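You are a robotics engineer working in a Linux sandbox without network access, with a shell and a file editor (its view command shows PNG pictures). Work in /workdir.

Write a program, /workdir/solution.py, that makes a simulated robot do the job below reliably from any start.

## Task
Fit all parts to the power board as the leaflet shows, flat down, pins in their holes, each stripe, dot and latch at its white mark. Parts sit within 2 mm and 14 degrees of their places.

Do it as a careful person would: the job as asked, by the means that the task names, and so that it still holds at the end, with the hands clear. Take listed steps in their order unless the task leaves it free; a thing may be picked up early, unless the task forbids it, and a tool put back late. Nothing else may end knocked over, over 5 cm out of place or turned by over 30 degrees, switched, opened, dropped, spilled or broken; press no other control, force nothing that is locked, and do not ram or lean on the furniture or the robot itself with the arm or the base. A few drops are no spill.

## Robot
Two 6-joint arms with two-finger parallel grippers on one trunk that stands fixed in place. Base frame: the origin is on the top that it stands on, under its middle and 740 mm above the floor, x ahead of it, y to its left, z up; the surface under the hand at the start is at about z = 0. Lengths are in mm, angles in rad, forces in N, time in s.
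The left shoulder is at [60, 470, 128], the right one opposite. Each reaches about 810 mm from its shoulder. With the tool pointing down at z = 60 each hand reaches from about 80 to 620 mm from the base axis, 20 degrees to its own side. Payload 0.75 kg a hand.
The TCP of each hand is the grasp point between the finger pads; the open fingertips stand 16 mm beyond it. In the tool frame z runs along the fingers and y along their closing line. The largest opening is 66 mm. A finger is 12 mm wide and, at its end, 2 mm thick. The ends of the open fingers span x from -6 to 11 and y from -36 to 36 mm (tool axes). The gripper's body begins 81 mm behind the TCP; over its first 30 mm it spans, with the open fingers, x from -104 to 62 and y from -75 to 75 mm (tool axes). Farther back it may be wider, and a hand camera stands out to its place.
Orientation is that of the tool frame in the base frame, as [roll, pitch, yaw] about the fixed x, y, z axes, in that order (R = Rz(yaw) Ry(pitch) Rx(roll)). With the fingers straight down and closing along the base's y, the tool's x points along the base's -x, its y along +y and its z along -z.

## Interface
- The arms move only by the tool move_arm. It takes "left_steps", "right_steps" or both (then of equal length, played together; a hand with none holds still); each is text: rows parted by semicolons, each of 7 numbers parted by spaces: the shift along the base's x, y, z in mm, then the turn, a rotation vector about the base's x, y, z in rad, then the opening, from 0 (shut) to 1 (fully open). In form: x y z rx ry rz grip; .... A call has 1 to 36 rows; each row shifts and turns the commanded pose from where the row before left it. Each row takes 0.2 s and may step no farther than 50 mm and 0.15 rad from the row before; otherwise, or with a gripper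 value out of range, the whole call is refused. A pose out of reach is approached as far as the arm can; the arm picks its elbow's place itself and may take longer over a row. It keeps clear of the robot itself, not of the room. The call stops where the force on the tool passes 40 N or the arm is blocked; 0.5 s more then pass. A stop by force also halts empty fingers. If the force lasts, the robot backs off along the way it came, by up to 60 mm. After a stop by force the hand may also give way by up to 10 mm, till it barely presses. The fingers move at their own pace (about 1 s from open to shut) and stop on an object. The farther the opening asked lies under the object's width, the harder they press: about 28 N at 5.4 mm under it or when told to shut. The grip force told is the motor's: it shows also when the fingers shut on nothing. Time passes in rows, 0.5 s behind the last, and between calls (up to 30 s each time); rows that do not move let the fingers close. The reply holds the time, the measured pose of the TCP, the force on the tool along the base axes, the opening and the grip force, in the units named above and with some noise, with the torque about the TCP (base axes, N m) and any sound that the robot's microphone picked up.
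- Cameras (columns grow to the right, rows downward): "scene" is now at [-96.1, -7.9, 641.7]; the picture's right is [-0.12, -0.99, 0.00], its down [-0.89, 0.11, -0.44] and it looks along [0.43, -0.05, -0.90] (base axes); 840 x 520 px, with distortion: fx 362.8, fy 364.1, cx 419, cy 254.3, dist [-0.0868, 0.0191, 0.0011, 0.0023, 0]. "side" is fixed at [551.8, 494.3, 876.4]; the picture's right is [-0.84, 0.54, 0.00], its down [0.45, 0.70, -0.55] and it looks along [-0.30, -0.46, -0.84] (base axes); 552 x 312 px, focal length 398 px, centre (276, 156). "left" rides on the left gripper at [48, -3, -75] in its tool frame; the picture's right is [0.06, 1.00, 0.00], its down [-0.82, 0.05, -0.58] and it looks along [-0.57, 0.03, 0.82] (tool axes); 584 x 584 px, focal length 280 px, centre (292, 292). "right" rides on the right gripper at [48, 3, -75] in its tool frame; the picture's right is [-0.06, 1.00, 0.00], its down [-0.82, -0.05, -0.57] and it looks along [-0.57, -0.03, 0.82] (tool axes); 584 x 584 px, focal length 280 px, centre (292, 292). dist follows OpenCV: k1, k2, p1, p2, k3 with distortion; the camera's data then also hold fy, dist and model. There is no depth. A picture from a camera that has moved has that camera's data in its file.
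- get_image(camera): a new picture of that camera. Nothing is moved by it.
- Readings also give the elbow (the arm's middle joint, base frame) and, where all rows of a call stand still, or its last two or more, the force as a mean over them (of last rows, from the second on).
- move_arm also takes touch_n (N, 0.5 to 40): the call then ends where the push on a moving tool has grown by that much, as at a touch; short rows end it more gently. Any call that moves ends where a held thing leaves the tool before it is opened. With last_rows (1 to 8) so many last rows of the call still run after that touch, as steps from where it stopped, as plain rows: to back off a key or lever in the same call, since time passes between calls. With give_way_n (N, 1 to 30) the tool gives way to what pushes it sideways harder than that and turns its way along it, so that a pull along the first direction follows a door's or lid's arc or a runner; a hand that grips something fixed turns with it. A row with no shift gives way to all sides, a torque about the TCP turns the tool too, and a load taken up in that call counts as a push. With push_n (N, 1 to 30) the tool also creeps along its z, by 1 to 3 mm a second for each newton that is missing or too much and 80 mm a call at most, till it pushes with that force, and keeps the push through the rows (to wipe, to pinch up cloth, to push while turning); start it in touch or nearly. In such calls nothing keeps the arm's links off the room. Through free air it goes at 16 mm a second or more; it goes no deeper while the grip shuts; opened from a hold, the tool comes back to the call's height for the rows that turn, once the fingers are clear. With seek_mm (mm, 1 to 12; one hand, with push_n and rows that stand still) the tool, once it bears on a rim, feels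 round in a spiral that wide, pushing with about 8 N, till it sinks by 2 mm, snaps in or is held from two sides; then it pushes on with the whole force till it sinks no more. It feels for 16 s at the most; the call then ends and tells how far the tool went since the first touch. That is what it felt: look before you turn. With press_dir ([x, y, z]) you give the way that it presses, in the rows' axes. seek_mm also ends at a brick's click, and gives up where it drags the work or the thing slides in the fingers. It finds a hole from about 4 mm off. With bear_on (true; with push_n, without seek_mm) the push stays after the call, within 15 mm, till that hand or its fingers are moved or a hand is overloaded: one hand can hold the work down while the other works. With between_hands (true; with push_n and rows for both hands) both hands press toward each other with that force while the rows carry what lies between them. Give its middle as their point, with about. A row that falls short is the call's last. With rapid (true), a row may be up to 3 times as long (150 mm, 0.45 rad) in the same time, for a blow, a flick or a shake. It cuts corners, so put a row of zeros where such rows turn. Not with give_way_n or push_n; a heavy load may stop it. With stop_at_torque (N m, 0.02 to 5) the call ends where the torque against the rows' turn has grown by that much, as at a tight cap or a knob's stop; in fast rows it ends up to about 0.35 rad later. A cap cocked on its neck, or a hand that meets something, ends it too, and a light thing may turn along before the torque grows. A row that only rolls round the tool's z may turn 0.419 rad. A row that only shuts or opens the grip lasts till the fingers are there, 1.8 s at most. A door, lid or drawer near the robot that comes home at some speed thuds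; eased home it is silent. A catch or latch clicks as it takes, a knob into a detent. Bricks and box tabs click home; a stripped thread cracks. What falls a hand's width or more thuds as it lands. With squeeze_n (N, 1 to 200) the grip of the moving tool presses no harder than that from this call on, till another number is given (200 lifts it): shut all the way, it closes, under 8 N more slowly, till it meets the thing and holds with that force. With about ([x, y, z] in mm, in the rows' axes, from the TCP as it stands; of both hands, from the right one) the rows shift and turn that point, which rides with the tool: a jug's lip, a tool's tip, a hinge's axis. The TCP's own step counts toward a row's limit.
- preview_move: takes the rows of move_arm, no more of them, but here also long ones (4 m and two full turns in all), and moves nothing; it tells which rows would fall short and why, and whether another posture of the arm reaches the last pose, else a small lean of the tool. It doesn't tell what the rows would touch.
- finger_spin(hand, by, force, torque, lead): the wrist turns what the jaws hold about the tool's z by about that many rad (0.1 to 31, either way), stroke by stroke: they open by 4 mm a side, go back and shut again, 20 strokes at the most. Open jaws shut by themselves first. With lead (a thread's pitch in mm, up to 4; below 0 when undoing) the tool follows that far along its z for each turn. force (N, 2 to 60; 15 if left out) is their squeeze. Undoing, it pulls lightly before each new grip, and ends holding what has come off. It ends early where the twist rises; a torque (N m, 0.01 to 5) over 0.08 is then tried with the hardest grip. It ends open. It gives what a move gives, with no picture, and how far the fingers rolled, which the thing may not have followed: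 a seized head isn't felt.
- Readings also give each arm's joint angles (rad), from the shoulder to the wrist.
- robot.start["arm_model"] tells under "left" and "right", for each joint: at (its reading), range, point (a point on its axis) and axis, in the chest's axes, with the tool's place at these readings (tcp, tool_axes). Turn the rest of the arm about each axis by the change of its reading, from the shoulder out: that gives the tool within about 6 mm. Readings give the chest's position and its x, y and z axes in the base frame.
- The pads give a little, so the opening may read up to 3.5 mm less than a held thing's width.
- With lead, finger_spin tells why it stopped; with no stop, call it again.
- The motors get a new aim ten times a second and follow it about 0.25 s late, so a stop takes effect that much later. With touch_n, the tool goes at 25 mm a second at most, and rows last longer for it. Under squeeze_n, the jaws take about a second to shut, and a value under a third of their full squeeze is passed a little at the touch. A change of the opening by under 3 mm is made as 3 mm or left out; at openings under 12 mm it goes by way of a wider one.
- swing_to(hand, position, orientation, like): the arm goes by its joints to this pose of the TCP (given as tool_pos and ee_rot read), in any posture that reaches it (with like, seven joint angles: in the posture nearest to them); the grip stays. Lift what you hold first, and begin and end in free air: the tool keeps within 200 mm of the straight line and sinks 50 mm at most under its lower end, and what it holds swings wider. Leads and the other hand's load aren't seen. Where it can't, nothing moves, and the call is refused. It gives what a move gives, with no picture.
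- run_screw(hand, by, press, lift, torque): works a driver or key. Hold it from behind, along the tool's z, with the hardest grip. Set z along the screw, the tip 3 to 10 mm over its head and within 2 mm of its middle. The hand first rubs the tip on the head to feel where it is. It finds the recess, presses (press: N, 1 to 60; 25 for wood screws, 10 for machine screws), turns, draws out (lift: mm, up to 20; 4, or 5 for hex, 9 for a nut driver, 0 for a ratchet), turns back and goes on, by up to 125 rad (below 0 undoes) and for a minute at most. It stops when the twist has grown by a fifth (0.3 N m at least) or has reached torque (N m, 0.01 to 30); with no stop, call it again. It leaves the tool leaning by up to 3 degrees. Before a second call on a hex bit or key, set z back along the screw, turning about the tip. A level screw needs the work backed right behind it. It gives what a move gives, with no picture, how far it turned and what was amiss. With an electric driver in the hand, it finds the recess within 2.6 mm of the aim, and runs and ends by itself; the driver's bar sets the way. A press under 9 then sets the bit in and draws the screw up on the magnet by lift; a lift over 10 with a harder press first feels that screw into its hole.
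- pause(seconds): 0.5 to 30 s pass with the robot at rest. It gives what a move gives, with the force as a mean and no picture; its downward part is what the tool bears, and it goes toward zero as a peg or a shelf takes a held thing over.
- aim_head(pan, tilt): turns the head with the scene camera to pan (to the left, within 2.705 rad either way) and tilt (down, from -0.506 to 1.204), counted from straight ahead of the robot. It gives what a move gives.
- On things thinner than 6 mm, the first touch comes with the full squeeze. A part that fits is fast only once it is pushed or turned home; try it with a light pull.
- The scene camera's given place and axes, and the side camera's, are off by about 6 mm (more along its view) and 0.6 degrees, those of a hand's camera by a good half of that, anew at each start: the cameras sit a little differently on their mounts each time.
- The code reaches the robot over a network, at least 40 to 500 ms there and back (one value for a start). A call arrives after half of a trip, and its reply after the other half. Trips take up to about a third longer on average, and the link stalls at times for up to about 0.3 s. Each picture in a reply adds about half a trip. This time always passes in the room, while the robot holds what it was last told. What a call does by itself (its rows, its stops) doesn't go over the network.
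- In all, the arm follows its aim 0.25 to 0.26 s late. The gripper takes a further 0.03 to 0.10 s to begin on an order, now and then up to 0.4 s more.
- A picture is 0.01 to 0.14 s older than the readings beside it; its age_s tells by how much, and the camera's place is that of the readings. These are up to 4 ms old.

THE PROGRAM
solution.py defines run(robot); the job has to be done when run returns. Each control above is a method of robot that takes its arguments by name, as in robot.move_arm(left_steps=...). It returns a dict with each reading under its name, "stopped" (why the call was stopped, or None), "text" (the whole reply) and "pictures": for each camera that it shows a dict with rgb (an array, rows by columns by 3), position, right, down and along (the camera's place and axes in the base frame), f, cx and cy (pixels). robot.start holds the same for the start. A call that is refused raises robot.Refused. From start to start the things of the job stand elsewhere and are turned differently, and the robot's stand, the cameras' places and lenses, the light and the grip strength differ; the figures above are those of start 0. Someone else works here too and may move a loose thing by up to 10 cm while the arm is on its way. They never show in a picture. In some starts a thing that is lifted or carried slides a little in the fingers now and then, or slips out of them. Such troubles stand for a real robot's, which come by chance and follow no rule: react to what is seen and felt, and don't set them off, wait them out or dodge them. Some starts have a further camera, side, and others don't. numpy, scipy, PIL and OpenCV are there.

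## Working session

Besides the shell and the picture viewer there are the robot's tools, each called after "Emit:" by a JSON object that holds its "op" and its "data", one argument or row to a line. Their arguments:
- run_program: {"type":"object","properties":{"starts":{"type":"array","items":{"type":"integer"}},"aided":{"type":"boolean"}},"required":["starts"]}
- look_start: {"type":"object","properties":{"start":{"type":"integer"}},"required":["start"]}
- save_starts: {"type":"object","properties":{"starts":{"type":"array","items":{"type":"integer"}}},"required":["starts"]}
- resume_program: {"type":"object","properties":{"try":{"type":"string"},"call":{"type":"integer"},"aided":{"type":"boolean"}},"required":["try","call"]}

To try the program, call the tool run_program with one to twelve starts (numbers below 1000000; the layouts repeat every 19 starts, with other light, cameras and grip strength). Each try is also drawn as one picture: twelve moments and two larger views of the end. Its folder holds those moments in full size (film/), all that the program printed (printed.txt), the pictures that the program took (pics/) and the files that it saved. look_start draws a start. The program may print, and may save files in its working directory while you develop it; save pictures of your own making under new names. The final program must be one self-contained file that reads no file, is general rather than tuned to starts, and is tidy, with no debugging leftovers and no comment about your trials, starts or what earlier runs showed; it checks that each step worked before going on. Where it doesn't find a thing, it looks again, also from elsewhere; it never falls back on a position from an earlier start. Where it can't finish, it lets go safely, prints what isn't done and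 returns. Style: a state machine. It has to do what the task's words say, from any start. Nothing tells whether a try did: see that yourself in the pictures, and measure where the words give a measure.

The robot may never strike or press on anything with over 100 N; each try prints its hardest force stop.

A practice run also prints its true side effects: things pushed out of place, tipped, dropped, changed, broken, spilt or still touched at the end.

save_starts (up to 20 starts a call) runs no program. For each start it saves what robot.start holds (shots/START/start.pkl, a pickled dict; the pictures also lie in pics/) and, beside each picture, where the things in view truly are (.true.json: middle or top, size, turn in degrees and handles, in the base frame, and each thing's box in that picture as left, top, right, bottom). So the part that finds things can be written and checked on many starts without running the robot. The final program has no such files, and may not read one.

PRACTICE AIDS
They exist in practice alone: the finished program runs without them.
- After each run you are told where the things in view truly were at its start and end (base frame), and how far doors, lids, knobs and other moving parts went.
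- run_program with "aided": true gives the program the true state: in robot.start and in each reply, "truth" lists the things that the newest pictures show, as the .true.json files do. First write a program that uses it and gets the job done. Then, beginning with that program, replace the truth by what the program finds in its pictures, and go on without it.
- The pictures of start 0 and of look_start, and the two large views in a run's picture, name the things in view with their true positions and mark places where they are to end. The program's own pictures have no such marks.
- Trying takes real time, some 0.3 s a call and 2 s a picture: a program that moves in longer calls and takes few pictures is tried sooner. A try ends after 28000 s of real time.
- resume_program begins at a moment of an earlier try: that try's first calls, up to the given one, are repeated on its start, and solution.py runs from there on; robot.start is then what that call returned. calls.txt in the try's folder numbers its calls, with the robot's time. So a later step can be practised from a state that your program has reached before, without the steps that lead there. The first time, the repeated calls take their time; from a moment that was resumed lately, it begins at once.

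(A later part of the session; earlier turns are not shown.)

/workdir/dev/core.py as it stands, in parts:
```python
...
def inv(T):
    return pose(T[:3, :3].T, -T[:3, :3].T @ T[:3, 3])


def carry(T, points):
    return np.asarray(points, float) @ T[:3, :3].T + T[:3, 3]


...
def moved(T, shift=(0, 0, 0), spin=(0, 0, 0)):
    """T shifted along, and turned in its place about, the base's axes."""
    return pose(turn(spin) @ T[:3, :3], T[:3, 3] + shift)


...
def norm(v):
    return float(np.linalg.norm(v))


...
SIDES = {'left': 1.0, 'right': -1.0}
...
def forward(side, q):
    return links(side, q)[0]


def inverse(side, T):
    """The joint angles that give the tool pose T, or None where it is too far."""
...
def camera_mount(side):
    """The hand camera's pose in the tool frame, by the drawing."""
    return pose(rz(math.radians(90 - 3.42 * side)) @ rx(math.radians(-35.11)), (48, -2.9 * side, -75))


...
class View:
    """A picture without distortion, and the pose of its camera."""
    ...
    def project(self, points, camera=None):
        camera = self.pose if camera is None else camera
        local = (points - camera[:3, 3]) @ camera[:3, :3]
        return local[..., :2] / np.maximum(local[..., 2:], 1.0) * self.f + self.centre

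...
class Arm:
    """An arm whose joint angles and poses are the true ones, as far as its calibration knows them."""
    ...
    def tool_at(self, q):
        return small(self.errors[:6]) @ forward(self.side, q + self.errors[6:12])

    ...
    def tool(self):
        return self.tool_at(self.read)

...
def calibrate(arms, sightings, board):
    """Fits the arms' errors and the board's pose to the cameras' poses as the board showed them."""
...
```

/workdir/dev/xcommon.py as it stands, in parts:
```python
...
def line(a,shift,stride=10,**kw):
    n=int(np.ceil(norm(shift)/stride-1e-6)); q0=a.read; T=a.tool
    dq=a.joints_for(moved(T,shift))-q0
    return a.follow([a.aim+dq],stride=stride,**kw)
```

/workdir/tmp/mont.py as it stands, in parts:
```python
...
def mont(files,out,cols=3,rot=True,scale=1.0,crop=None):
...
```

Emit:
{"op": "run_program", "data": {
  "starts": [1,4],
  "aided": true
}}

```text
start 1: the program ran to its end; ended at 218 s after 134 calls; force stops 0; side effects: none; picture: runs/009_start1/film.png
truly, at the start (base frame, mm): power board middle [360.0, -40.0, 19.0], turned -90.0 degrees; mains connector middle [185.0, 190.0, 5.0], turned -109.0 degrees; output connector middle [441.0, -329.0, 18.0], turned -90.0 degrees; backlight connector middle [261.0, -451.0, 5.0], turned -168.0 degrees; relay middle [173.0, 120.0, 10.0], turned -78.0 degrees; drum choke middle [240.0, -36.0, 15.0], turned -97.0 degrees; film capacitor middle [202.0, 41.0, 10.0], turned 71.0 degrees; film capacitor middle [355.0, 249.0, 22.0], turned 0.0 degrees; line choke middle [355.0, 195.0, 23.0], turned -90.0 degrees; small transformer middle [326.0, 138.0, 21.0], turned -123.0 degrees; large transformer middle [490.0, 138.0, 24.0], turned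 146.0 degrees; small capacitor middle [152.0, -369.0, 7.0], turned 24.0 degrees; small capacitor middle [499.0, -116.0, 14.0], turned 103.0 degrees; small capacitor middle [471.0, -369.0, 8.0], turned -180.0 degrees; small capacitor middle [515.0, -325.0, 12.0], turned 66.0 degrees; heat sink middle [484.0, 244.0, 27.0], turned 103.0 degrees
truly, at the end (base frame, mm): power board middle [360.0, -40.0, 19.0], turned -90.0 degrees; mains connector middle [185.0, 190.0, 5.0], turned -109.0 degrees; output connector middle [441.0, -329.0, 18.0], turned -90.0 degrees; backlight connector middle [261.0, -451.0, 5.0], turned -168.0 degrees; relay middle [173.0, 120.0, 10.0], turned -78.0 degrees; drum choke middle [241.0, -36.0, 15.0], turned -97.0 degrees; film capacitor middle [201.0, 41.0, 10.0], turned 73.0 degrees; film capacitor middle [352.0, 59.0, 32.0], turned 89.0 degrees; line choke middle [355.0, 195.0, 23.0], turned -90.0 degrees; small transformer middle [326.0, 137.0, 21.0], turned -123.0 degrees; large transformer middle [490.0, 138.0, 24.0], turned 146.0 degrees; small capacitor middle [152.0, -369.0, 7.0], turned 24.0 degrees; small capacitor middle [499.0, -116.0, 14.0], turned 103.0 degrees; small capacitor middle [471.0, -369.0, 8.0], turned -177.0 degrees; small capacitor middle [519.0, -317.0, 6.0], turned 22.0 degrees; heat sink middle [484.0, 244.0, 27.0], turned 103.0 degrees

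start 4: the program ran to its end; ended at 194 s after 169 calls; force stops 0; side effects: none; picture: runs/009_start4/film.png
truly, at the start (base frame, mm): power board middle [360.0, -40.0, 19.0], turned -90.0 degrees; mains connector middle [252.0, 295.0, 6.0], turned -166.0 degrees; output connector middle [498.0, -323.0, 13.0], turned -124.0 degrees; backlight connector middle [299.0, -399.0, 5.0], turned -90.0 degrees; relay middle [121.0, 151.0, 10.0], turned 130.0 degrees; drum choke middle [195.0, -227.0, 7.0], turned -165.0 degrees; film capacitor middle [219.0, 73.0, 14.0], turned 9.0 degrees; film capacitor middle [355.0, 249.0, 22.0], turned 0.0 degrees; line choke middle [355.0, 195.0, 23.0], turned -90.0 degrees; small transformer middle [484.0, -28.0, 19.0], turned 166.0 degrees; large transformer middle [517.0, 178.0, 20.0], turned 30.0 degrees; small capacitor middle [150.0, -301.0, 7.0], turned -38.0 degrees; small capacitor middle [520.0, 37.0, 6.0], turned 151.0 degrees; small capacitor middle [355.0, -275.0, 22.0], turned 0.0 degrees; small capacitor middle [343.0, -431.0, 7.0], turned 92.0 degrees; heat sink middle [410.0, 308.0, 9.0], turned 179.0 degrees
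truly, at the end (base frame, mm): power board middle [360.0, -40.0, 19.0], turned -90.0 degrees; mains connector middle [252.0, 295.0, 6.0], turned -166.0 degrees; output connector middle [498.0, -323.0, 13.0], turned -124.0 degrees; backlight connector middle [299.0, -399.0, 5.0], turned -90.0 degrees; relay middle [121.0, 151.0, 10.0], turned 130.0 degrees; drum choke middle [195.0, -227.0, 7.0], turned -165.0 degrees; film capacitor middle [219.0, 73.0, 14.0], turned 9.0 degrees; film capacitor middle [355.0, 249.0, 22.0], turned 0.0 degrees; line choke middle [355.0, 195.0, 23.0], turned -90.0 degrees; small transformer middle [484.0, -28.0, 19.0], turned 166.0 degrees; large transformer middle [517.0, 178.0, 20.0], turned 30.0 degrees; small capacitor middle [150.0, -301.0, 7.0], turned -38.0 degrees; small capacitor middle [520.0, 37.0, 6.0], turned 151.0 degrees; small capacitor middle [355.0, -275.0, 22.0], turned 0.0 degrees; small capacitor middle [343.0, -431.0, 7.0], turned 92.0 degrees; heat sink middle [410.0, 308.0, 9.0], turned 179.0 degrees
```

```bash
cd /workdir/runs; cut -c1-200 009_start4/out.txt; grep -v settle 009_start1/out.txt | cut -c1-420
```

```text
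[  0.   -11.19 -65.01   0.    76.2    0.  ]
fast [ 0.59  2.47 -2.86  4.69  1.48 -1.64] [-3.22 -1.13 11.56 -1.54 -5.75 -4.61] 5.2
fast [ 0.99  1.11 -2.26  4.18  1.49 -2.08] [-2.42  3.36  1.92 -1.23 -1.02 -4.31] 7.8
fast [ 1.08  2.99 -3.48 11.72  0.29 -1.81] [-2.6   2.6   7.36 -6.65 -0.25 -3.39] 10.3
fast [ 2.16  2.23 -3.19 11.39  0.66 -2.53] [-3.66  7.19 -1.38 -6.15  3.85 -5.27] 12.9
fast [ 1.47  2.5  -2.57  6.75  1.86 -2.26] [-4.31  2.03  5.23 -2.44 -0.69 -6.19] 15.6
slow [ 1.38  2.39 -3.61 11.97  3.06 -2.34] [-3.22  6.65  0.94 -4.52  3.93 -4.87] 19.9
slow [ 0.22  2.5  -3.5   6.7   2.51 -2.14] [-2.51  0.07 11.71 -1.87 -4.87 -4.35] 23.5
slow [ 0.81  1.58 -1.78  4.41  3.96 -1.02] [-3.4   2.42  1.9   0.67  1.57 -4.52] 27.1
slow [ 1.1   2.79 -2.21  7.29  2.78 -1.26] [-4.21  0.83  6.08 -2.    0.65 -5.17] 30.6
slow [ 0.52  1.93 -1.74  4.23  1.2  -1.72] [-2.48 -0.71  7.09 -1.49 -2.24 -3.97] 34.2
trans fast [ 0.3   2.47 -3.87  8.49  4.1  -1.35] [-2.7   2.4   9.02 -1.6  -2.12 -3.81] 36.7
trans fast [ 0.53  1.75 -2.8   5.64  2.36 -1.56] [-2.34  1.95  6.14 -1.37 -2.13 -3.69] 38.5
trans fast [ 0.46  1.95 -3.83  7.01  3.24 -1.5 ] [-2.44  3.05  7.78 -1.44 -3.25 -3.71] 40.2
trans fast [-0.4   1.39 -3.07  7.73  4.11 -1.94] [-0.5   3.28  4.83 -1.13  0.58 -2.26] 42.0
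trans fast [-0.19  1.19 -2.97  7.77  4.   -2.03] [-0.56  4.29  2.76 -1.24  1.6  -2.4 ] 43.7
trans slow [-0.83  1.68 -4.44 10.37  5.74 -1.97] [-0.07  4.64  7.16 -1.33 -0.02 -1.84] 46.5
trans slow [-0.49  1.45 -4.02  9.88  5.3  -1.92] [-0.32  5.36  4.53 -1.41  1.24 -2.01] 49.2
trans slow [-0.01  1.07 -2.77  8.56  4.15 -1.61] [-0.59  5.54 -0.02 -1.59  3.86 -1.97] 52.0
trans slow [-0.65  1.65 -4.45 10.97  6.08 -1.66] [-0.28  5.7   5.42 -1.4   1.35 -1.73] 54.7
trans slow [ 0.14  0.83 -3.6   9.37  4.84 -1.62] [-0.6   7.96 -1.32 -1.49  3.8  -1.99] 57.5
swing [ 1.52  1.99 -2.19 10.34  2.51 -1.78] [-3.19  6.07 -2.89 -4.    6.68 -4.38] 59.4
swing [ 1.25  2.14 -1.84  8.58 -0.64 -2.23] [-2.31  2.29  2.36 -5.56  1.97 -3.71] 61.4
swing [ 1.01  2.24 -2.08  7.3   0.   -2.24] [-2.53  1.03  5.29 -4.28 -0.37 -4.12] 63.3
swing [ 1.28  2.14 -1.89  7.46  0.37 -2.58] [-2.94  2.12  2.81 -4.08  1.36 -4.9 ] 65.2
x+0.4 [ 1.03  2.07 -3.58  9.21  2.32 -2.61] [-2.69  4.8   3.98 -3.5   0.07 -4.76] 68.1
x+0.4 [ 1.4   1.57 -2.54  7.9   1.45 -2.6 ] [-2.73  5.34 -0.45 -3.45  2.39 -4.8 ] 71.1
x+0.4 [ 1.58  1.39 -2.36  8.    1.72 -2.4 ] [-2.87  6.39 -2.87 -3.28  3.98 -4.78] 74.0
x+0.4 [ 1.68  1.15 -3.06  7.54  1.66 -2.31] [-2.86  7.46 -2.33 -3.06  1.97 -4.71] 77.0
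x+0.4 [ 2.36  0.9  -2.77  7.75  1.89 -1.75] [-3.69  9.88 -7.42 -3.    4.94 -4.99] 79.9
x+0.4 [ 1.93  1.38 -3.95 10.1   3.72 -1.68] [-3.59 10.4  -4.31 -2.87  4.29 -4.83] 82.9
y+0.4 [ 1.83  1.7  -4.4  11.64  4.96 -1.46] [-3.86 10.97 -3.73 -2.76  5.11 -4.9 ] 85.8
y+0.4 [ 1.73  1.9  -4.6  11.34  4.95 -1.05] [-3.99 10.05 -1.49 -2.59  3.55 -4.65] 88.8
y+0.4 [ 1.74  2.09 -5.46 12.57  6.24 -1.11] [-4.34 11.35 -0.79 -2.26  3.3  -5.1 ] 91.8
y+0.4 [ 1.43  2.84 -7.11 14.74  7.64 -1.32] [-4.67 11.34  4.84 -2.39  0.24 -5.61] 94.7
y+0.4 [ 2.24  2.9  -6.91 14.4   7.56 -1.72] [-6.09 12.61  2.   -2.28  1.5  -7.45] 97.7
y+0.4 [ 2.23  3.01 -7.21 14.38  7.6  -1.46] [-6.23 12.45  3.29 -2.24  0.38 -7.34] 100.6
reset [ 0.33  1.62 -7.12 13.86  7.72 -2.46] [-1.71 12.2   3.4  -1.77  0.17 -3.89] 104.2
rz+2 [-0.21  1.91 -7.94 15.11  8.19 -2.71] [-1.03 11.65  7.12 -2.11 -1.71 -3.4 ] 107.2
rz+2 [-0.17  1.48 -7.33 13.91 10.09  2.79] [-1.51 12.78  3.14  0.2   1.27  1.24] 110.1
rz+2 [-0.03  1.27 -6.41 12.94  9.48  4.18] [-1.53 12.27  0.87  0.28  2.9   2.61] 113.1
rz+2 [ 0.07  1.36 -6.61 12.71  9.56  4.33] [-1.86 12.21  1.65  0.47  2.03  2.39] 116.0
rz+2 [ 0.05  1.09 -7.02 13.01  9.82  4.42] [-1.53 13.6   0.69  0.52  2.    2.81] 119.0
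rz+2 [-0.05  1.24 -6.96 14.73 10.78 11.24] [-1.49 14.37 -0.82  0.37  4.7   9.69] 121.9
rx+2 [ 0.06  1.25 -6.65 14.85 10.6  11.23] [-1.6  14.4  -1.92  0.15  5.77  9.61] 124.9
rx+2 [ 0.11  0.88 -6.22 13.98  9.92 11.12] [-1.24 14.56 -3.65  0.1   6.23  9.86] 127.8
rx+2 [ 0.32  1.02 -5.41 14.53  9.83 11.14] [-1.58 14.38 -6.06 -0.3   9.22  9.6 ] 130.8
rx+2 [-0.32  1.63 -6.79 17.51 11.65 10.82] [-1.16 14.59 -1.74 -0.52  8.18  9.74] 133.8
rx+2 [-0.19  1.42 -5.97 17.26 11.28 10.86] [-1.06 14.73 -4.74 -0.67 10.62  9.9 ] 136.7
rx+2 [ 0.4   1.46 -4.31 21.36  6.19  9.56] [  0.53  15.22 -11.16  -7.24  16.99  11.12] 139.7
reset [ 0.31  0.88 -6.65 16.31  6.52  1.11] [ 0.12 15.23 -3.32 -4.13  5.18  1.86] 143.2
z-1 [ 0.12  1.27 -8.2  17.59  7.65  0.93] [-0.1  15.9   0.78 -3.95  2.1   1.45] 144.4
z-1 [-0.07  1.58 -9.55 19.28  8.84  0.57] [-0.15 16.99  3.51 -3.96  0.35  1.06] 145.6
z-1 [ 0.08  1.41 -9.83 18.42  8.27  0.57] [-0.2  17.21  4.05 -3.93 -1.45  1.  ] 146.7
z-1 [  0.04   1.78 -10.79  17.69   7.43   0.96] [-0.45 15.8   9.71 -4.2  -6.77  1.2 ] 147.9
z-1 [  0.13   1.78 -11.1   17.69   7.57   1.02] [-0.65 16.26  9.96 -4.09 -7.41  1.05] 149.0
z-1 [  0.14   1.58 -12.19  16.5    7.38   0.8 ] [ -0.65  16.84  12.66  -3.55 -11.78   0.75] 150.2
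z-1 [  0.2    1.45 -12.76  16.     6.59   1.07] [ -0.46  17.1   14.13  -3.91 -14.36   1.28] 151.3
z-1 [  0.23   1.46 -13.84  14.71   6.15   1.07] [ -0.67  16.92  18.09  -3.53 -19.46   1.01] 152.5
z-1 r [  0.37   1.19 -14.42  13.89   5.61   1.07] [ -0.61  17.71  18.69  -3.49 -21.82   1.08] 153.6
z-1 r [  0.37   1.3  -14.73  13.93   5.72   1.1 ] [ -0.75  17.66  19.81  -3.43 -22.8    0.96] 154.8
z-1 r [  0.21   1.7  -16.46  14.96   6.5    1.53] [ -0.96  18.33  24.57  -3.39 -26.92   1.19] 155.9
z-1 r [  0.12   1.74 -16.95  14.25   6.29   1.41] [ -0.97  17.85  27.05  -3.15 -29.64   1.02] 157.1
z-1 r [  0.05   1.71 -18.13  13.88   5.87   1.4 ] [ -0.77  18.27  30.35  -3.28 -33.89   1.25] 158.2
left calib [0.4  0.27 0.46 0.4  0.33 0.39] [-0.   -0.   -1.19 -2.05 -3.57 -0.    0.    0.34 -0.32  0.77  0.91 -2.03  1.36 -4.02 -5.4  -2.97 -1.16  0.63] [354.99 -41.51  24.  ] -90.23693381209435
hover (1.8, 0) {'push_n': 8, 'seek_mm': 3} [2.85 0.13 7.23] [3.34 0.12 1.15] 39 board [ 0.03 -0.18 -0.16] F [1.3, -3.1, 3.6] 42.0 None [] lag [-2.17  2.86 -0.26 -1.54  3.85  3.55]
   after [-0.   -0.41  0.12] [ 12.98  11.9  -29.76] 33 board [ 0.2  -0.13 -0.28] F [-15.4, 13.7, 14.1] 60.1 None [] lag [ -6.4   17.34  -1.16  13.8  -13.44 -36.66]
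   rest [-0.07 -0.45  0.13] [ 13.42  11.64 -29.06] 33 board [ 0.29 -0.25 -0.39] F [-14.7, 12.7, 13.8] 61.3 None [] lag [ -6.5   18.38  -3.03  14.03 -12.3  -36.23]
   up [ 7.22 -6.46 14.06] [ 30.02 -27.01  -3.62] 39 board [ 0.2  -0.4  -0.89] F [-4.2, 4.6, -3.5] 63.4 None [] lag [-20.04  27.53 -67.04   3.21  83.68 -20.71]
hover (0, 1.8) {'push_n': 8, 'seek_mm': 3} [0.2  1.57 8.36] [ 2.67 -0.17  0.57] 40 board [-0.11  0.21  0.2 ] F [1.5, -2.2, 3.2] 68.8 None [] lag [-0.38  3.67 -2.52 -1.76  6.55  5.82]
   after [-0.97 -0.14  0.19] [ 7.06 -7.04 -5.41] 34 board [0.05 0.08 0.2 ] F [-1.4, 1.6, 1.3] 79.9 stopped in row 2 (left hand): it sank and bears again, or is held from two sides; the commanded pose is now the measured one [] lag [ -2.07  26.48 -13.41  -1.39   2.1   -2.01]
   rest [-0.96 -0.16  0.23] [ 7.43 -6.95 -5.1 ] 34 board [0.1  0.05 0.15] F [-0.4, 1.3, -0.9] 81.2 None [] lag [ -2.28  26.55 -13.85  -1.05   2.47  -2.08]
   up [ 1.91  1.97 22.64] [ 28.04 -33.23  -4.59] 41 board [0.04 0.05 0.2 ] F [-0.8, 1.7, -5.4] 83.2 None [] lag [ -2.38  17.17 -74.89  -0.53 106.75  -1.34]
hover (-2, -2) {'push_n': 8, 'seek_mm': 4} [-3.46 -1.79  8.63] [-2.57  2.05  0.79] 36 board [-0.21  0.07  0.05] F [2.1, -2.8, 3.5] 88.8 None [] lag [ 1.13 -0.64  4.67 -2.12 -0.53  6.44]
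   after [0.02 0.43 0.27] [-10.27  32.32  -8.04] 33 board [ 0.05 -0.   -0.38] F [-4.1, 4.8, -2.0] 104.6 stopped in row 2 (left hand): it sank and bears again, or is held from two sides; the commanded pose is now the measured one [] lag [ -4.53 -26.44  80.1   10.15 -78.74 -12.83]
   rest [0.02 0.42 0.46] [-9.72 31.88 -7.84] 33 board [ 0.08  0.01 -0.36] F [-3.9, 4.6, -1.9] 105.8 None [] lag [ -4.75 -26.21  79.29  10.5  -77.69 -12.95]
   up [ 1.97  2.   21.92] [14.27  1.48 -8.55] 41 board [0.11 0.12 0.09] F [-1.6, 1.3, -5.9] 107.8 None [] lag [ -5.37 -29.27   8.73  11.57  34.66 -12.92]
hover (0, -1.8) {'push_n': 3, 'seek_mm': 3} [ 2.69 -0.91  4.84] [ 7.38 -1.78 -6.49] 39 board [-0.04 -0.07 -0.02] F [2.9, -3.5, 2.0] 113.5 None [] lag [-3.41  3.84  7.2   0.19 -1.25 -1.57]
   after [ 9.44 -4.35  4.23] [ 6.9   9.24 -7.87] 38 board [ 0.15  0.03 -0.36] F [-6.2, 6.0, 9.7] 123.8 None [] lag [-20.   -13.24  38.83   6.6  -23.19 -22.04]
   rest [ 9.36 -4.47  4.23] [ 6.69  9.53 -7.78] 38 board [ 0.14 -0.01 -0.4 ] F [-6.4, 6.1, 10.5] 125.0 None [] lag [-20.04 -12.88  38.24   6.6  -23.27 -22.02]
   up [11.61 -3.1  22.58] [ 30.17 -21.75  -8.62] 38 board [-0.03 -0.22 -0.26] F [-3.8, 4.5, -4.0] 127.1 None [] lag [-19.67 -11.09 -27.95   5.41  79.83 -21.01]
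hover (-1.8, 0) {'push_n': 3, 'seek_mm': 3} [-1.9   0.31  7.9 ] [ 0.41 -0.32  0.58] 37 board [-0.19  0.01 -0.05] F [1.7, -2.6, 4.0] 132.5 None [] lag [-1.29  0.36  6.33 -4.35 -2.94  7.09]
   after [-1.08 -0.57  0.11] [ 9.37 -7.27  5.14] 34 board [ 0.27  0.11 -0.06] F [2.3, 1.0, 12.0] 150.8 None [] lag [-6.   17.63  3.49 -0.72 -6.7   5.79]
   rest [-1.07 -0.56  0.1 ] [ 9.05 -6.92  5.19] 34 board [ 0.31  0.07 -0.03] F [0.7, 1.2, 11.8] 152.0 None [] lag [-5.99 17.45  3.88 -0.71 -7.37  5.87]
   up [ 2.1   2.55 15.16] [ 33.21 -37.65  -9.14] 40 board [-0.    0.22 -0.06] F [-1.4, 2.1, -4.8] 154.1 None [] lag [ -4.61  15.45 -44.89  -0.13  82.5   -6.86]
hover (0, 0) {'push_n': 3} [-0.32 -0.58  7.24] [ 0.77 -2.01 -1.06] 40 board [ 0.11 -0.26 -0.36] F [0.4, -2.4, 3.5] 159.4 None [] lag [-1.11  7.06 -3.38 -0.26  4.67  2.94]
   after [-0.53 -0.62  4.26] [ 0.34 -0.98 -2.18] 37 board [ 0.1  -0.33 -0.03] F [1.5, -2.2, 3.0] 161.2 None [] lag [-0.81 10.34  1.13 -0.26 -4.19  2.43]
   rest [-0.3  -0.39  3.75] [ 1.09 -2.35 -2.19] 38 board [ 0.15 -0.37 -0.1 ] F [1.7, -1.1, 3.4] 162.4 None [] lag [-0.78 10.91  1.7  -0.17 -4.09  2.35]
   up [ 5.08  4.07 18.07] [ 31.49 -41.28  -5.08] 39 board [ 0.23 -0.23  0.12] F [-2.5, 2.3, -4.4] 164.4 None [] lag [ -0.67  10.84 -46.46   1.28  94.53  -0.43]
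hover (2.5, 0) {'push_n': 3} [3.15 1.21 8.7 ] [ 2.34 -3.65 -2.62] 39 board [-0.26 -0.15 -0.05] F [1.1, -1.2, 2.2] 169.8 None [] lag [ 0.55 -1.76  8.05 -1.77  0.07  3.01]
   after [2.91 1.15 5.86] [ 1.96 -3.15 -3.45] 39 board [-0.1  -0.07  0.04] F [1.5, -2.8, 4.5] 171.5 None [] lag [ 0.47  1.84 12.36 -1.96 -8.72  2.23]
   rest [3.14 1.37 5.34] [ 2.68 -4.08 -3.52] 39 board [-0.47 -0.21  0.19] F [-0.2, -1.1, 3.3] 172.8 None [] lag [ 1.23  1.9  13.83 -1.7  -8.97  2.99]
   up [ 8.04  4.91 21.9 ] [ 31.31 -43.46  -6.87] 39 board [-0.21 -0.24  0.28] F [-1.3, 2.2, -4.6] 174.8 None [] lag [  0.84   2.26 -43.26  -1.6   96.62  -0.56]
hover (2.5, 0) {'touch_n': 4} [ 2.84 -0.62  8.01] [ 1.08 -5.84  1.52] 39 board [-0.03  0.19 -0.24] F [0.9, -1.3, 3.5] 180.3 None [] lag [-0.44  2.16  0.55 -3.43  4.66  6.33]
   touched [ 1.57 -1.32  4.48] [-1.12 -0.95  0.71] 38 board [ 0.13  0.35 -0.5 ] F [-2.0, 3.1, 1.8] 183.2 stopped in row 8 (left hand): the force on the tool changed by as much as was asked; the commanded pose now lies on the row's line, as far along as the tool got [] lag [-0.97  7.74  4.11 -2.44 -9.18  4.44]
   rest [ 1.49 -1.3   4.54] [-0.63 -0.55  1.07] 39 board [ 0.2   0.38 -0.52] F [-1.5, 0.9, 0.2] 184.4 None [] lag [-1.24  7.76  3.79 -1.83 -9.02  4.31]
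   up [ 4.06  0.52 26.35] [ 21.84 -31.94   0.52] 40 board [ 0.1   0.09 -0.3 ] F [-1.4, 0.7, -5.3] 186.4 None [] lag [ -0.89   4.76 -65.64  -1.76 100.94   4.38]
hover (0, 0) {'push_n': 8, 'seek_mm': 2} [0.99 2.06 5.84] [-1.15 -6.02 -2.45] 39 board [-0.11  0.41 -0.23] F [2.7, -3.2, 2.7] 191.8 None [] lag [ 1.39 -2.11 14.79 -5.84 -4.57  5.11]
   after [ 0.03  0.22 -0.09] [ -2.46  11.83 -22.15] 33 board [-0.07  0.16  0.11] F [-1.1, 1.6, 10.7] 210.1 None [] lag [ -4.55   0.09  32.32   4.49 -40.   -23.49]
   rest [ 0.02  0.21 -0.1 ] [ -2.53  11.87 -22.16] 33 board [-0.08  0.18  0.1 ] F [-0.5, 2.5, 10.6] 211.4 None [] lag [ -4.54   0.08  32.34   4.45 -40.03 -23.5 ]
```

```bash
cd /workdir
cd dev; export PYTHONPATH=.:$PYTHONPATH; cat > ../tmp/g1.py <<'EOF'
from core import *
import pickle,sys
sys.path.insert(0,'../tmp'); from mont import mont
G=pickle.load(open('../runs/009_start4/grip.pkl','rb')); ims=[]
for n,(p,T,g) in enumerate(G):
    v=View(p); c=v.project(carry(T,[0,0,-70])); s=1.6
    im=cv2.getRectSubPix(v.rgb[:,:,::-1].copy(),(260,260),tuple(c)); im=cv2.resize(im,None,fx=s,fy=s,interpolation=cv2.INTER_CUBIC); im=(255*(im/255.)**0.55).astype(np.uint8)
    f=lambda x: tuple(((v.project(carry(T,x))-c+130)*s).astype(int))
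    for ax,col in zip(np.eye(3),[(0,0,255),(0,255,0),(255,0,0)]): cv2.line(im,f([0,0,0]),f(ax*30),col,1)
    B=list(itertools.product((-104,62),(-75,75),(-81,-111)))
    for a in B:
        for b in B:
            if sum(x!=y for x,y in zip(a,b))==1: cv2.line(im,f(a),f(b),(0,255,255),1)
    ims.append(im)
mont(ims,'../tmp/a.png',4,rot=False)
EOF
python3 ../tmp/g1.py
```

```text
(no output)
```

View /workdir/tmp/a.png

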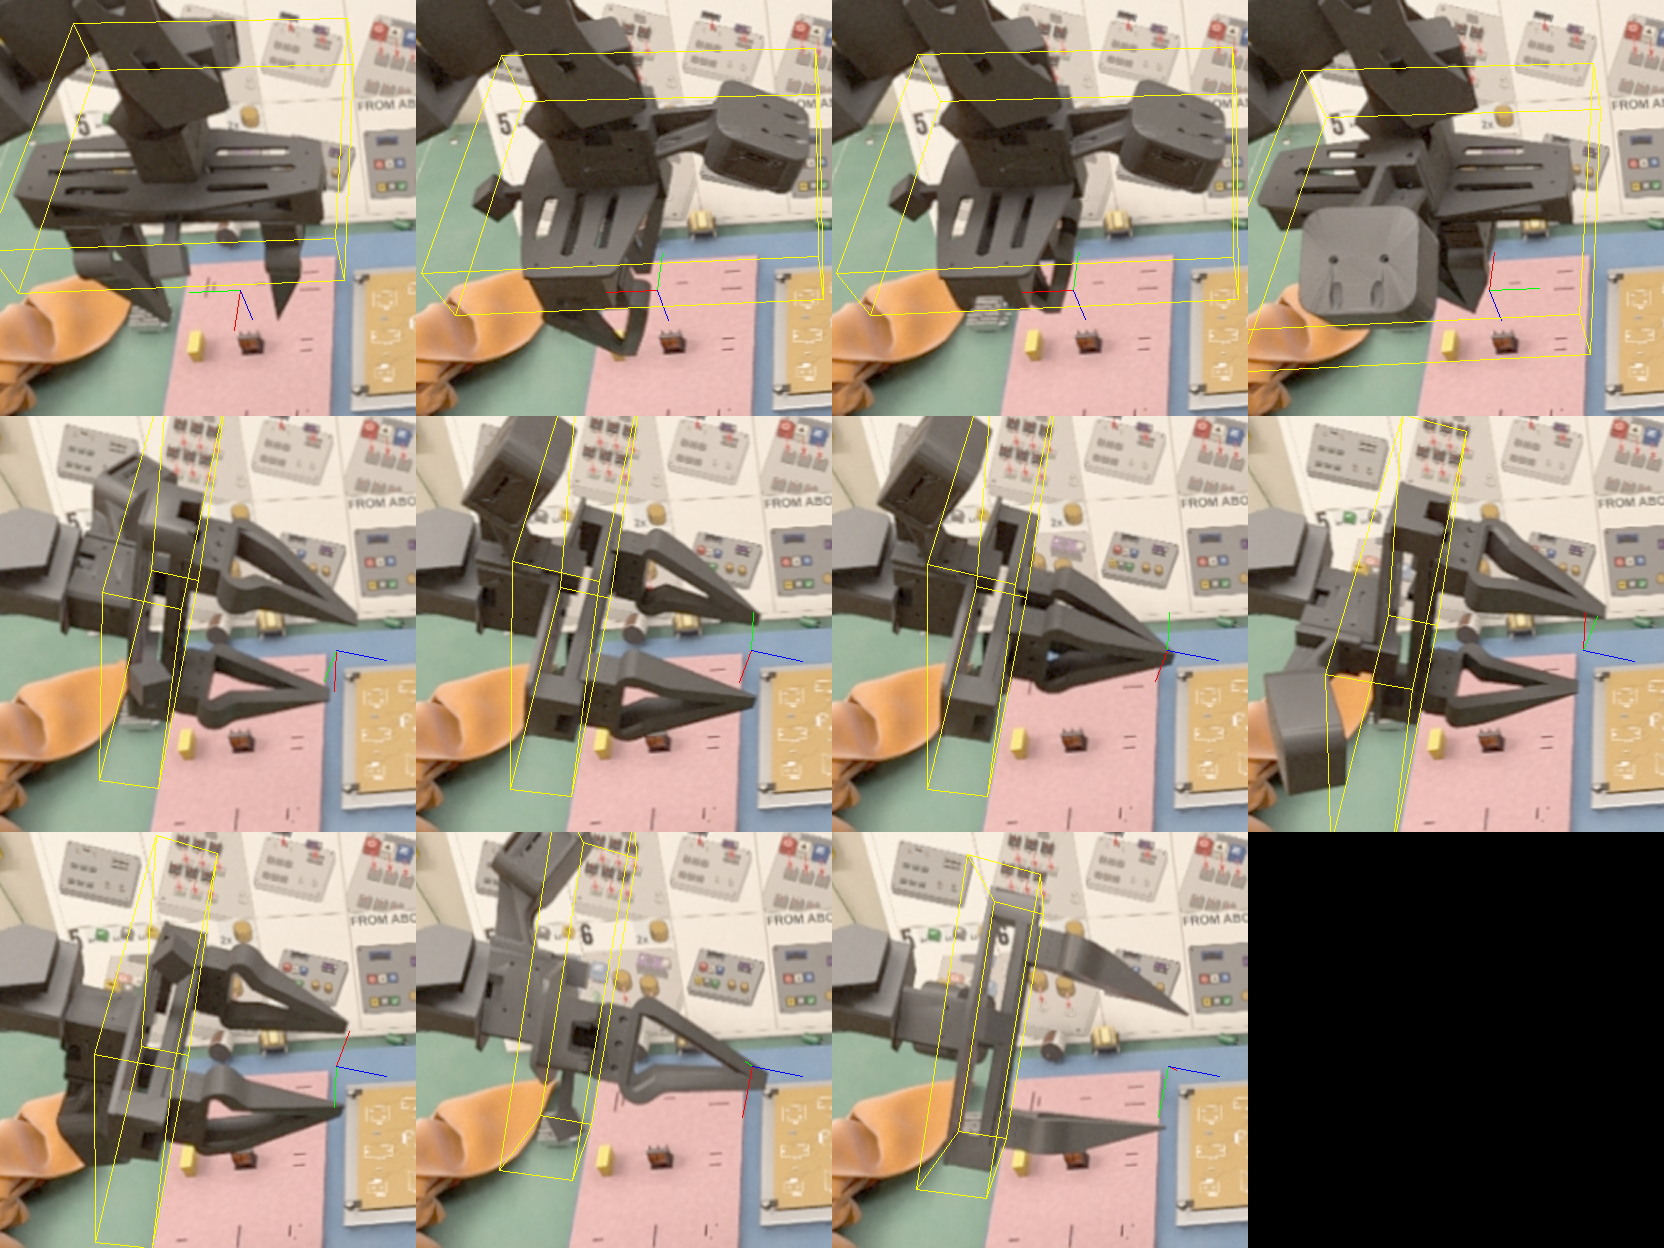

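```bash
cd /workdir/dev; export PYTHONPATH=.:$PYTHONPATH; cat > data.py <<'EOF'
from core import *
import pickle,time,json,glob,os,sys
sys.path.insert(0,'/workdir/tmp'); from mont import mont
np.set_printoptions(precision=2,suppress=True,linewidth=190)
class Fake:
    def __init__(s,st): s.start=st
def load007(s):
    f=f'/workdir/tmp/cal007_{s}.pkl'
    st=pickle.load(open(f'/workdir/shots/{s}/start.pkl','rb')); arms={h:Arm(Fake(st),h) for h in SIDES}
    L=pickle.load(open(f'/workdir/runs/007_start{s}/log.pkl','rb'))
    D=pickle.load(open('/workdir/tmp/reg.pkl','rb')); V=D['007',s]+D.get(('004',s),[])
    board=V[0]['B']; Bt=board.copy()
    S=[(arms[d['h']],inverse(SIDES[d['h']],d['told']@inv(camera_mount(SIDES[d['h']]))),inv(d['B'])@d['cam']) for d in V]
    board,m=calibrate(list(arms.values()),S,board)
    views=[]
    for i,e in enumerate(L):
        if e[0]!='pic': continue
        v=View(e[2]); v.tag=e[4]; v.name=e[1]; v.i=i; v.truth=e[5]
        if e[1] in SIDES:
            a=arms[e[1]]; v.q=inverse(a.side,v.told@inv(camera_mount(a.side))); v.tool=a.tool_at(v.q); v.pose=v.tool@a.mount; v.opening=e[3][e[1]+'_opening']
        views.append(v)
    return arms,board,board@inv(Bt),views
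EOF
cat > ../tmp/g2.py <<'EOF'
from data import *
arms,board,W,views=load007(0); ims=[]
for v in views:
    if v.tag!='fingers' or round(v.opening) not in(66,26,0,27,1,25) : continue
    s=2.2; x0,y0,x1,y1=150,230,434,420
    im=cv2.resize(v.rgb[y0:y1,x0:x1,::-1],None,fx=s,fy=s,interpolation=cv2.INTER_CUBIC); im=(255*(im/255.)**0.45).astype(np.uint8)
    f=lambda x: tuple(np.round(((v.project(carry(v.tool,x))-[x0,y0]+.5)*s-.5)*16).astype(int))
    for sg in (1,-1):
        y=sg*v.opening/2
        pts=[(6+.33*40,y,-24),(6,y,16),(-6,y,16),(-6-.33*40,y,-24)]
        for a,b in zip(pts,pts[1:]): cv2.line(im,f(a),f(b),(0,255,255),1,cv2.LINE_AA,4)
        cv2.line(im,f((6,y+2*sg,16)),f((6+.33*40,y+12*sg,-24)),(0,0,255),1,cv2.LINE_AA,4)
    ims.append(im[::-1,::-1].copy()); cv2.putText(ims[-1],f'{v.name} {v.opening}',(5,15),0,.5,(255,255,0))
mont(ims[:3]+ims[4:7],'../tmp/a.png',3,rot=False)
EOF
python3 ../tmp/g2.py
```

```text
(no output)
```

View /workdir/tmp/a.png

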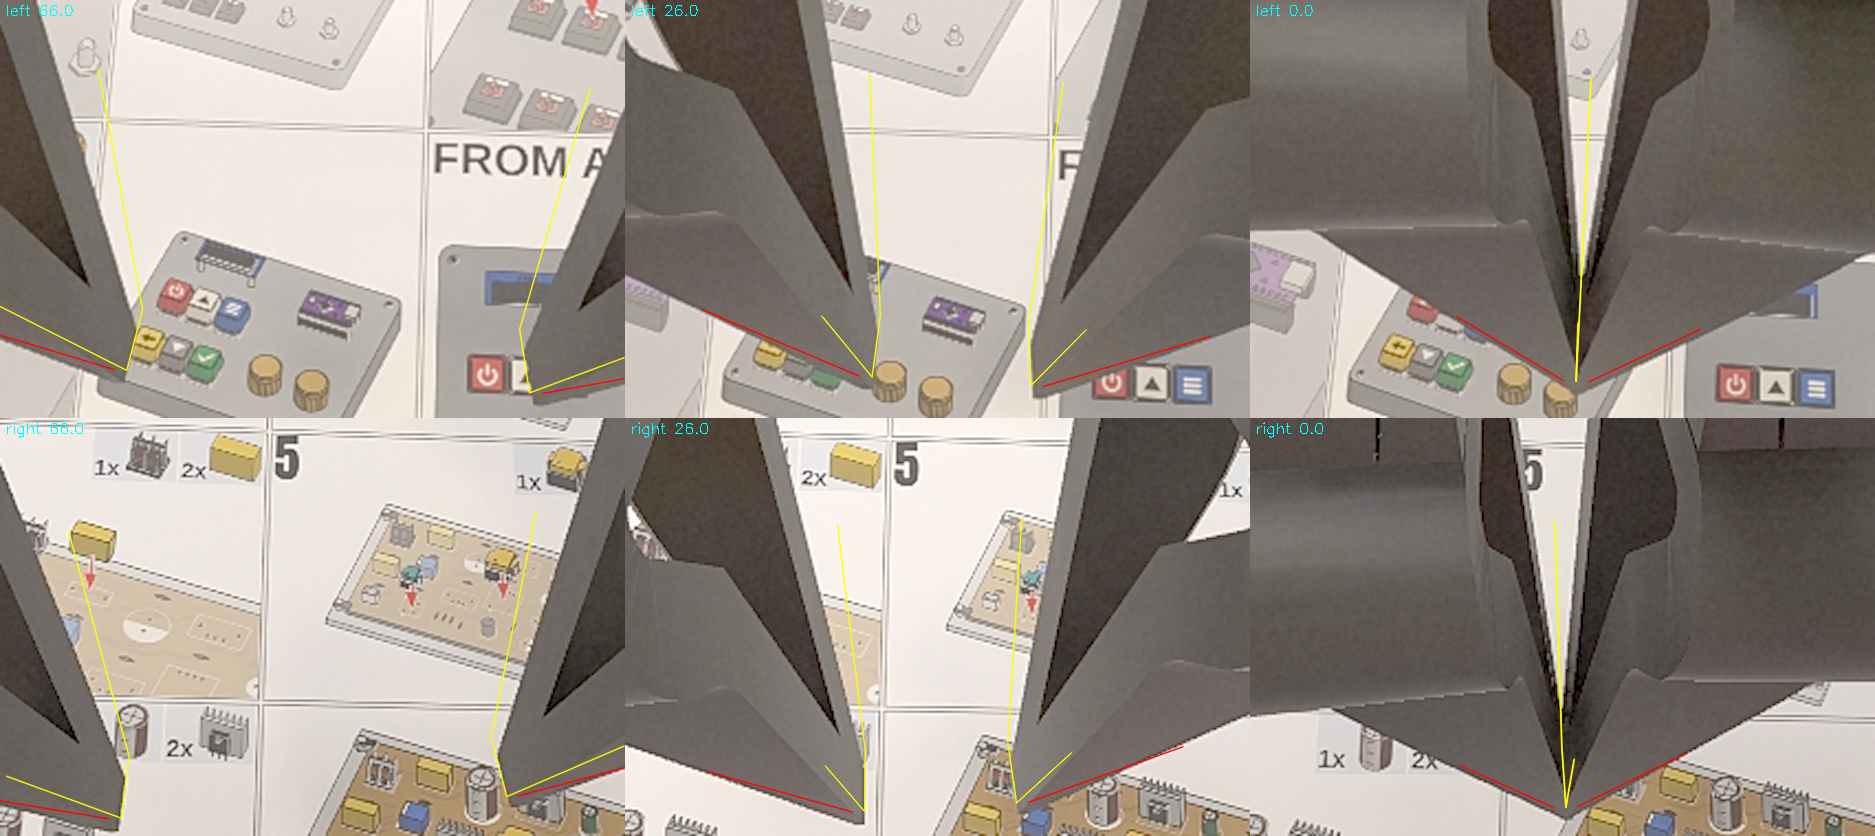

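```bash
cd /workdir/dev; export PYTHONPATH=.:$PYTHONPATH; cat > ../tmp/g3.py <<'EOF'
from data import *
G=pickle.load(open('../runs/009_start4/grip.pkl','rb')); ims=[]
obs={4:[(357,622),(328,692)],5:[(760,620),(755,703)],6:[(1172,657)],7:[(1605,610),(1578,687)],8:[(348,1027),(342,1112)],10:[(1188,1015),(1165,1128)],0:[(168,320),(279,318)]}
V=[View(p) for p,T,g in G]
def tool(n,x): return moved(forward(1,inverse(1,G[n][1])+np.r_[0,0,0,x[3:6]]),x[:3])
def res(x):
    out=list(x/[5,5,5,.04,.04,.04])
    for n,l in obs.items():
        v=V[n]; c=v.project(carry(G[n][1],[0,0,-70])); g=G[n][2]*34
        P=v.project(carry(tool(n,x),[[2.5,g,16],[2.5,-g,16]]))
        for o in l:
            u=(np.array(o)-[416*(n%4),416*(n//4)])/1.6-130+c
            d=P-u; out+=list(d[np.argmin(np.linalg.norm(d,axis=1))])
    return np.array(out)
x=least_squares(res,np.zeros(6)).x; print(x,res(x))
BOXES=[(-25,27,-76,76,-111,-81),(36,62,-13,13,-98,-70),(-110,-50,-24,24,-160,-98),(-25,25,-25,25,-160,-111)]
for n in (1,3,5,7,8,9,10):
    v=V[n]; T=tool(n,x); c=v.project(carry(T,[-20,0,-90])); s=2.0
    im=cv2.getRectSubPix(v.rgb[:,:,::-1].copy(),(260,260),tuple(c)); im=cv2.resize(im,None,fx=s,fy=s,interpolation=cv2.INTER_CUBIC); im=(255*(im/255.)**0.55).astype(np.uint8)
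    f=lambda x: tuple(((v.project(carry(T,x))-c+130)*s).astype(int))
    for b in BOXES:
        B=list(itertools.product(b[:2],b[2:4],b[4:]))
        for a in B:
            for b in B:
                if sum(x!=y for x,y in zip(a,b))==1: cv2.line(im,f(a),f(b),(0,255,255),1)
    for sg in(1,-1):
        y=G[n][2]*33
        for sx in(1,-1):
            cv2.line(im,f((2.5+sx*5.5,sg*(y+2),16)),f((2.5+sx*29,sg*(y+23),-56)),(0,0,255),1)
            cv2.line(im,f((2.5+sx*5.5,sg*y,16)),f((2.5+sx*29,sg*(y+5),-56)),(0,255,0),1)
    ims.append(im)
mont(ims,'../tmp/a.png',4,rot=False)
EOF
python3 ../tmp/g3.py
```

```text
[ 7.05 13.1  -2.75  0.05  0.02 -0.02] [ 1.41  2.62 -0.55  1.22  0.55 -0.4  -0.05 -2.34  1.08  1.66  0.36 -1.79 -0.56  0.29  0.99  0.7   0.08  1.47  0.09  0.9  -0.65 -0.17 -0.79  1.22 -0.27 -1.46 -0.43  0.57  0.24 -0.41  0.59
 -0.5 ]
```

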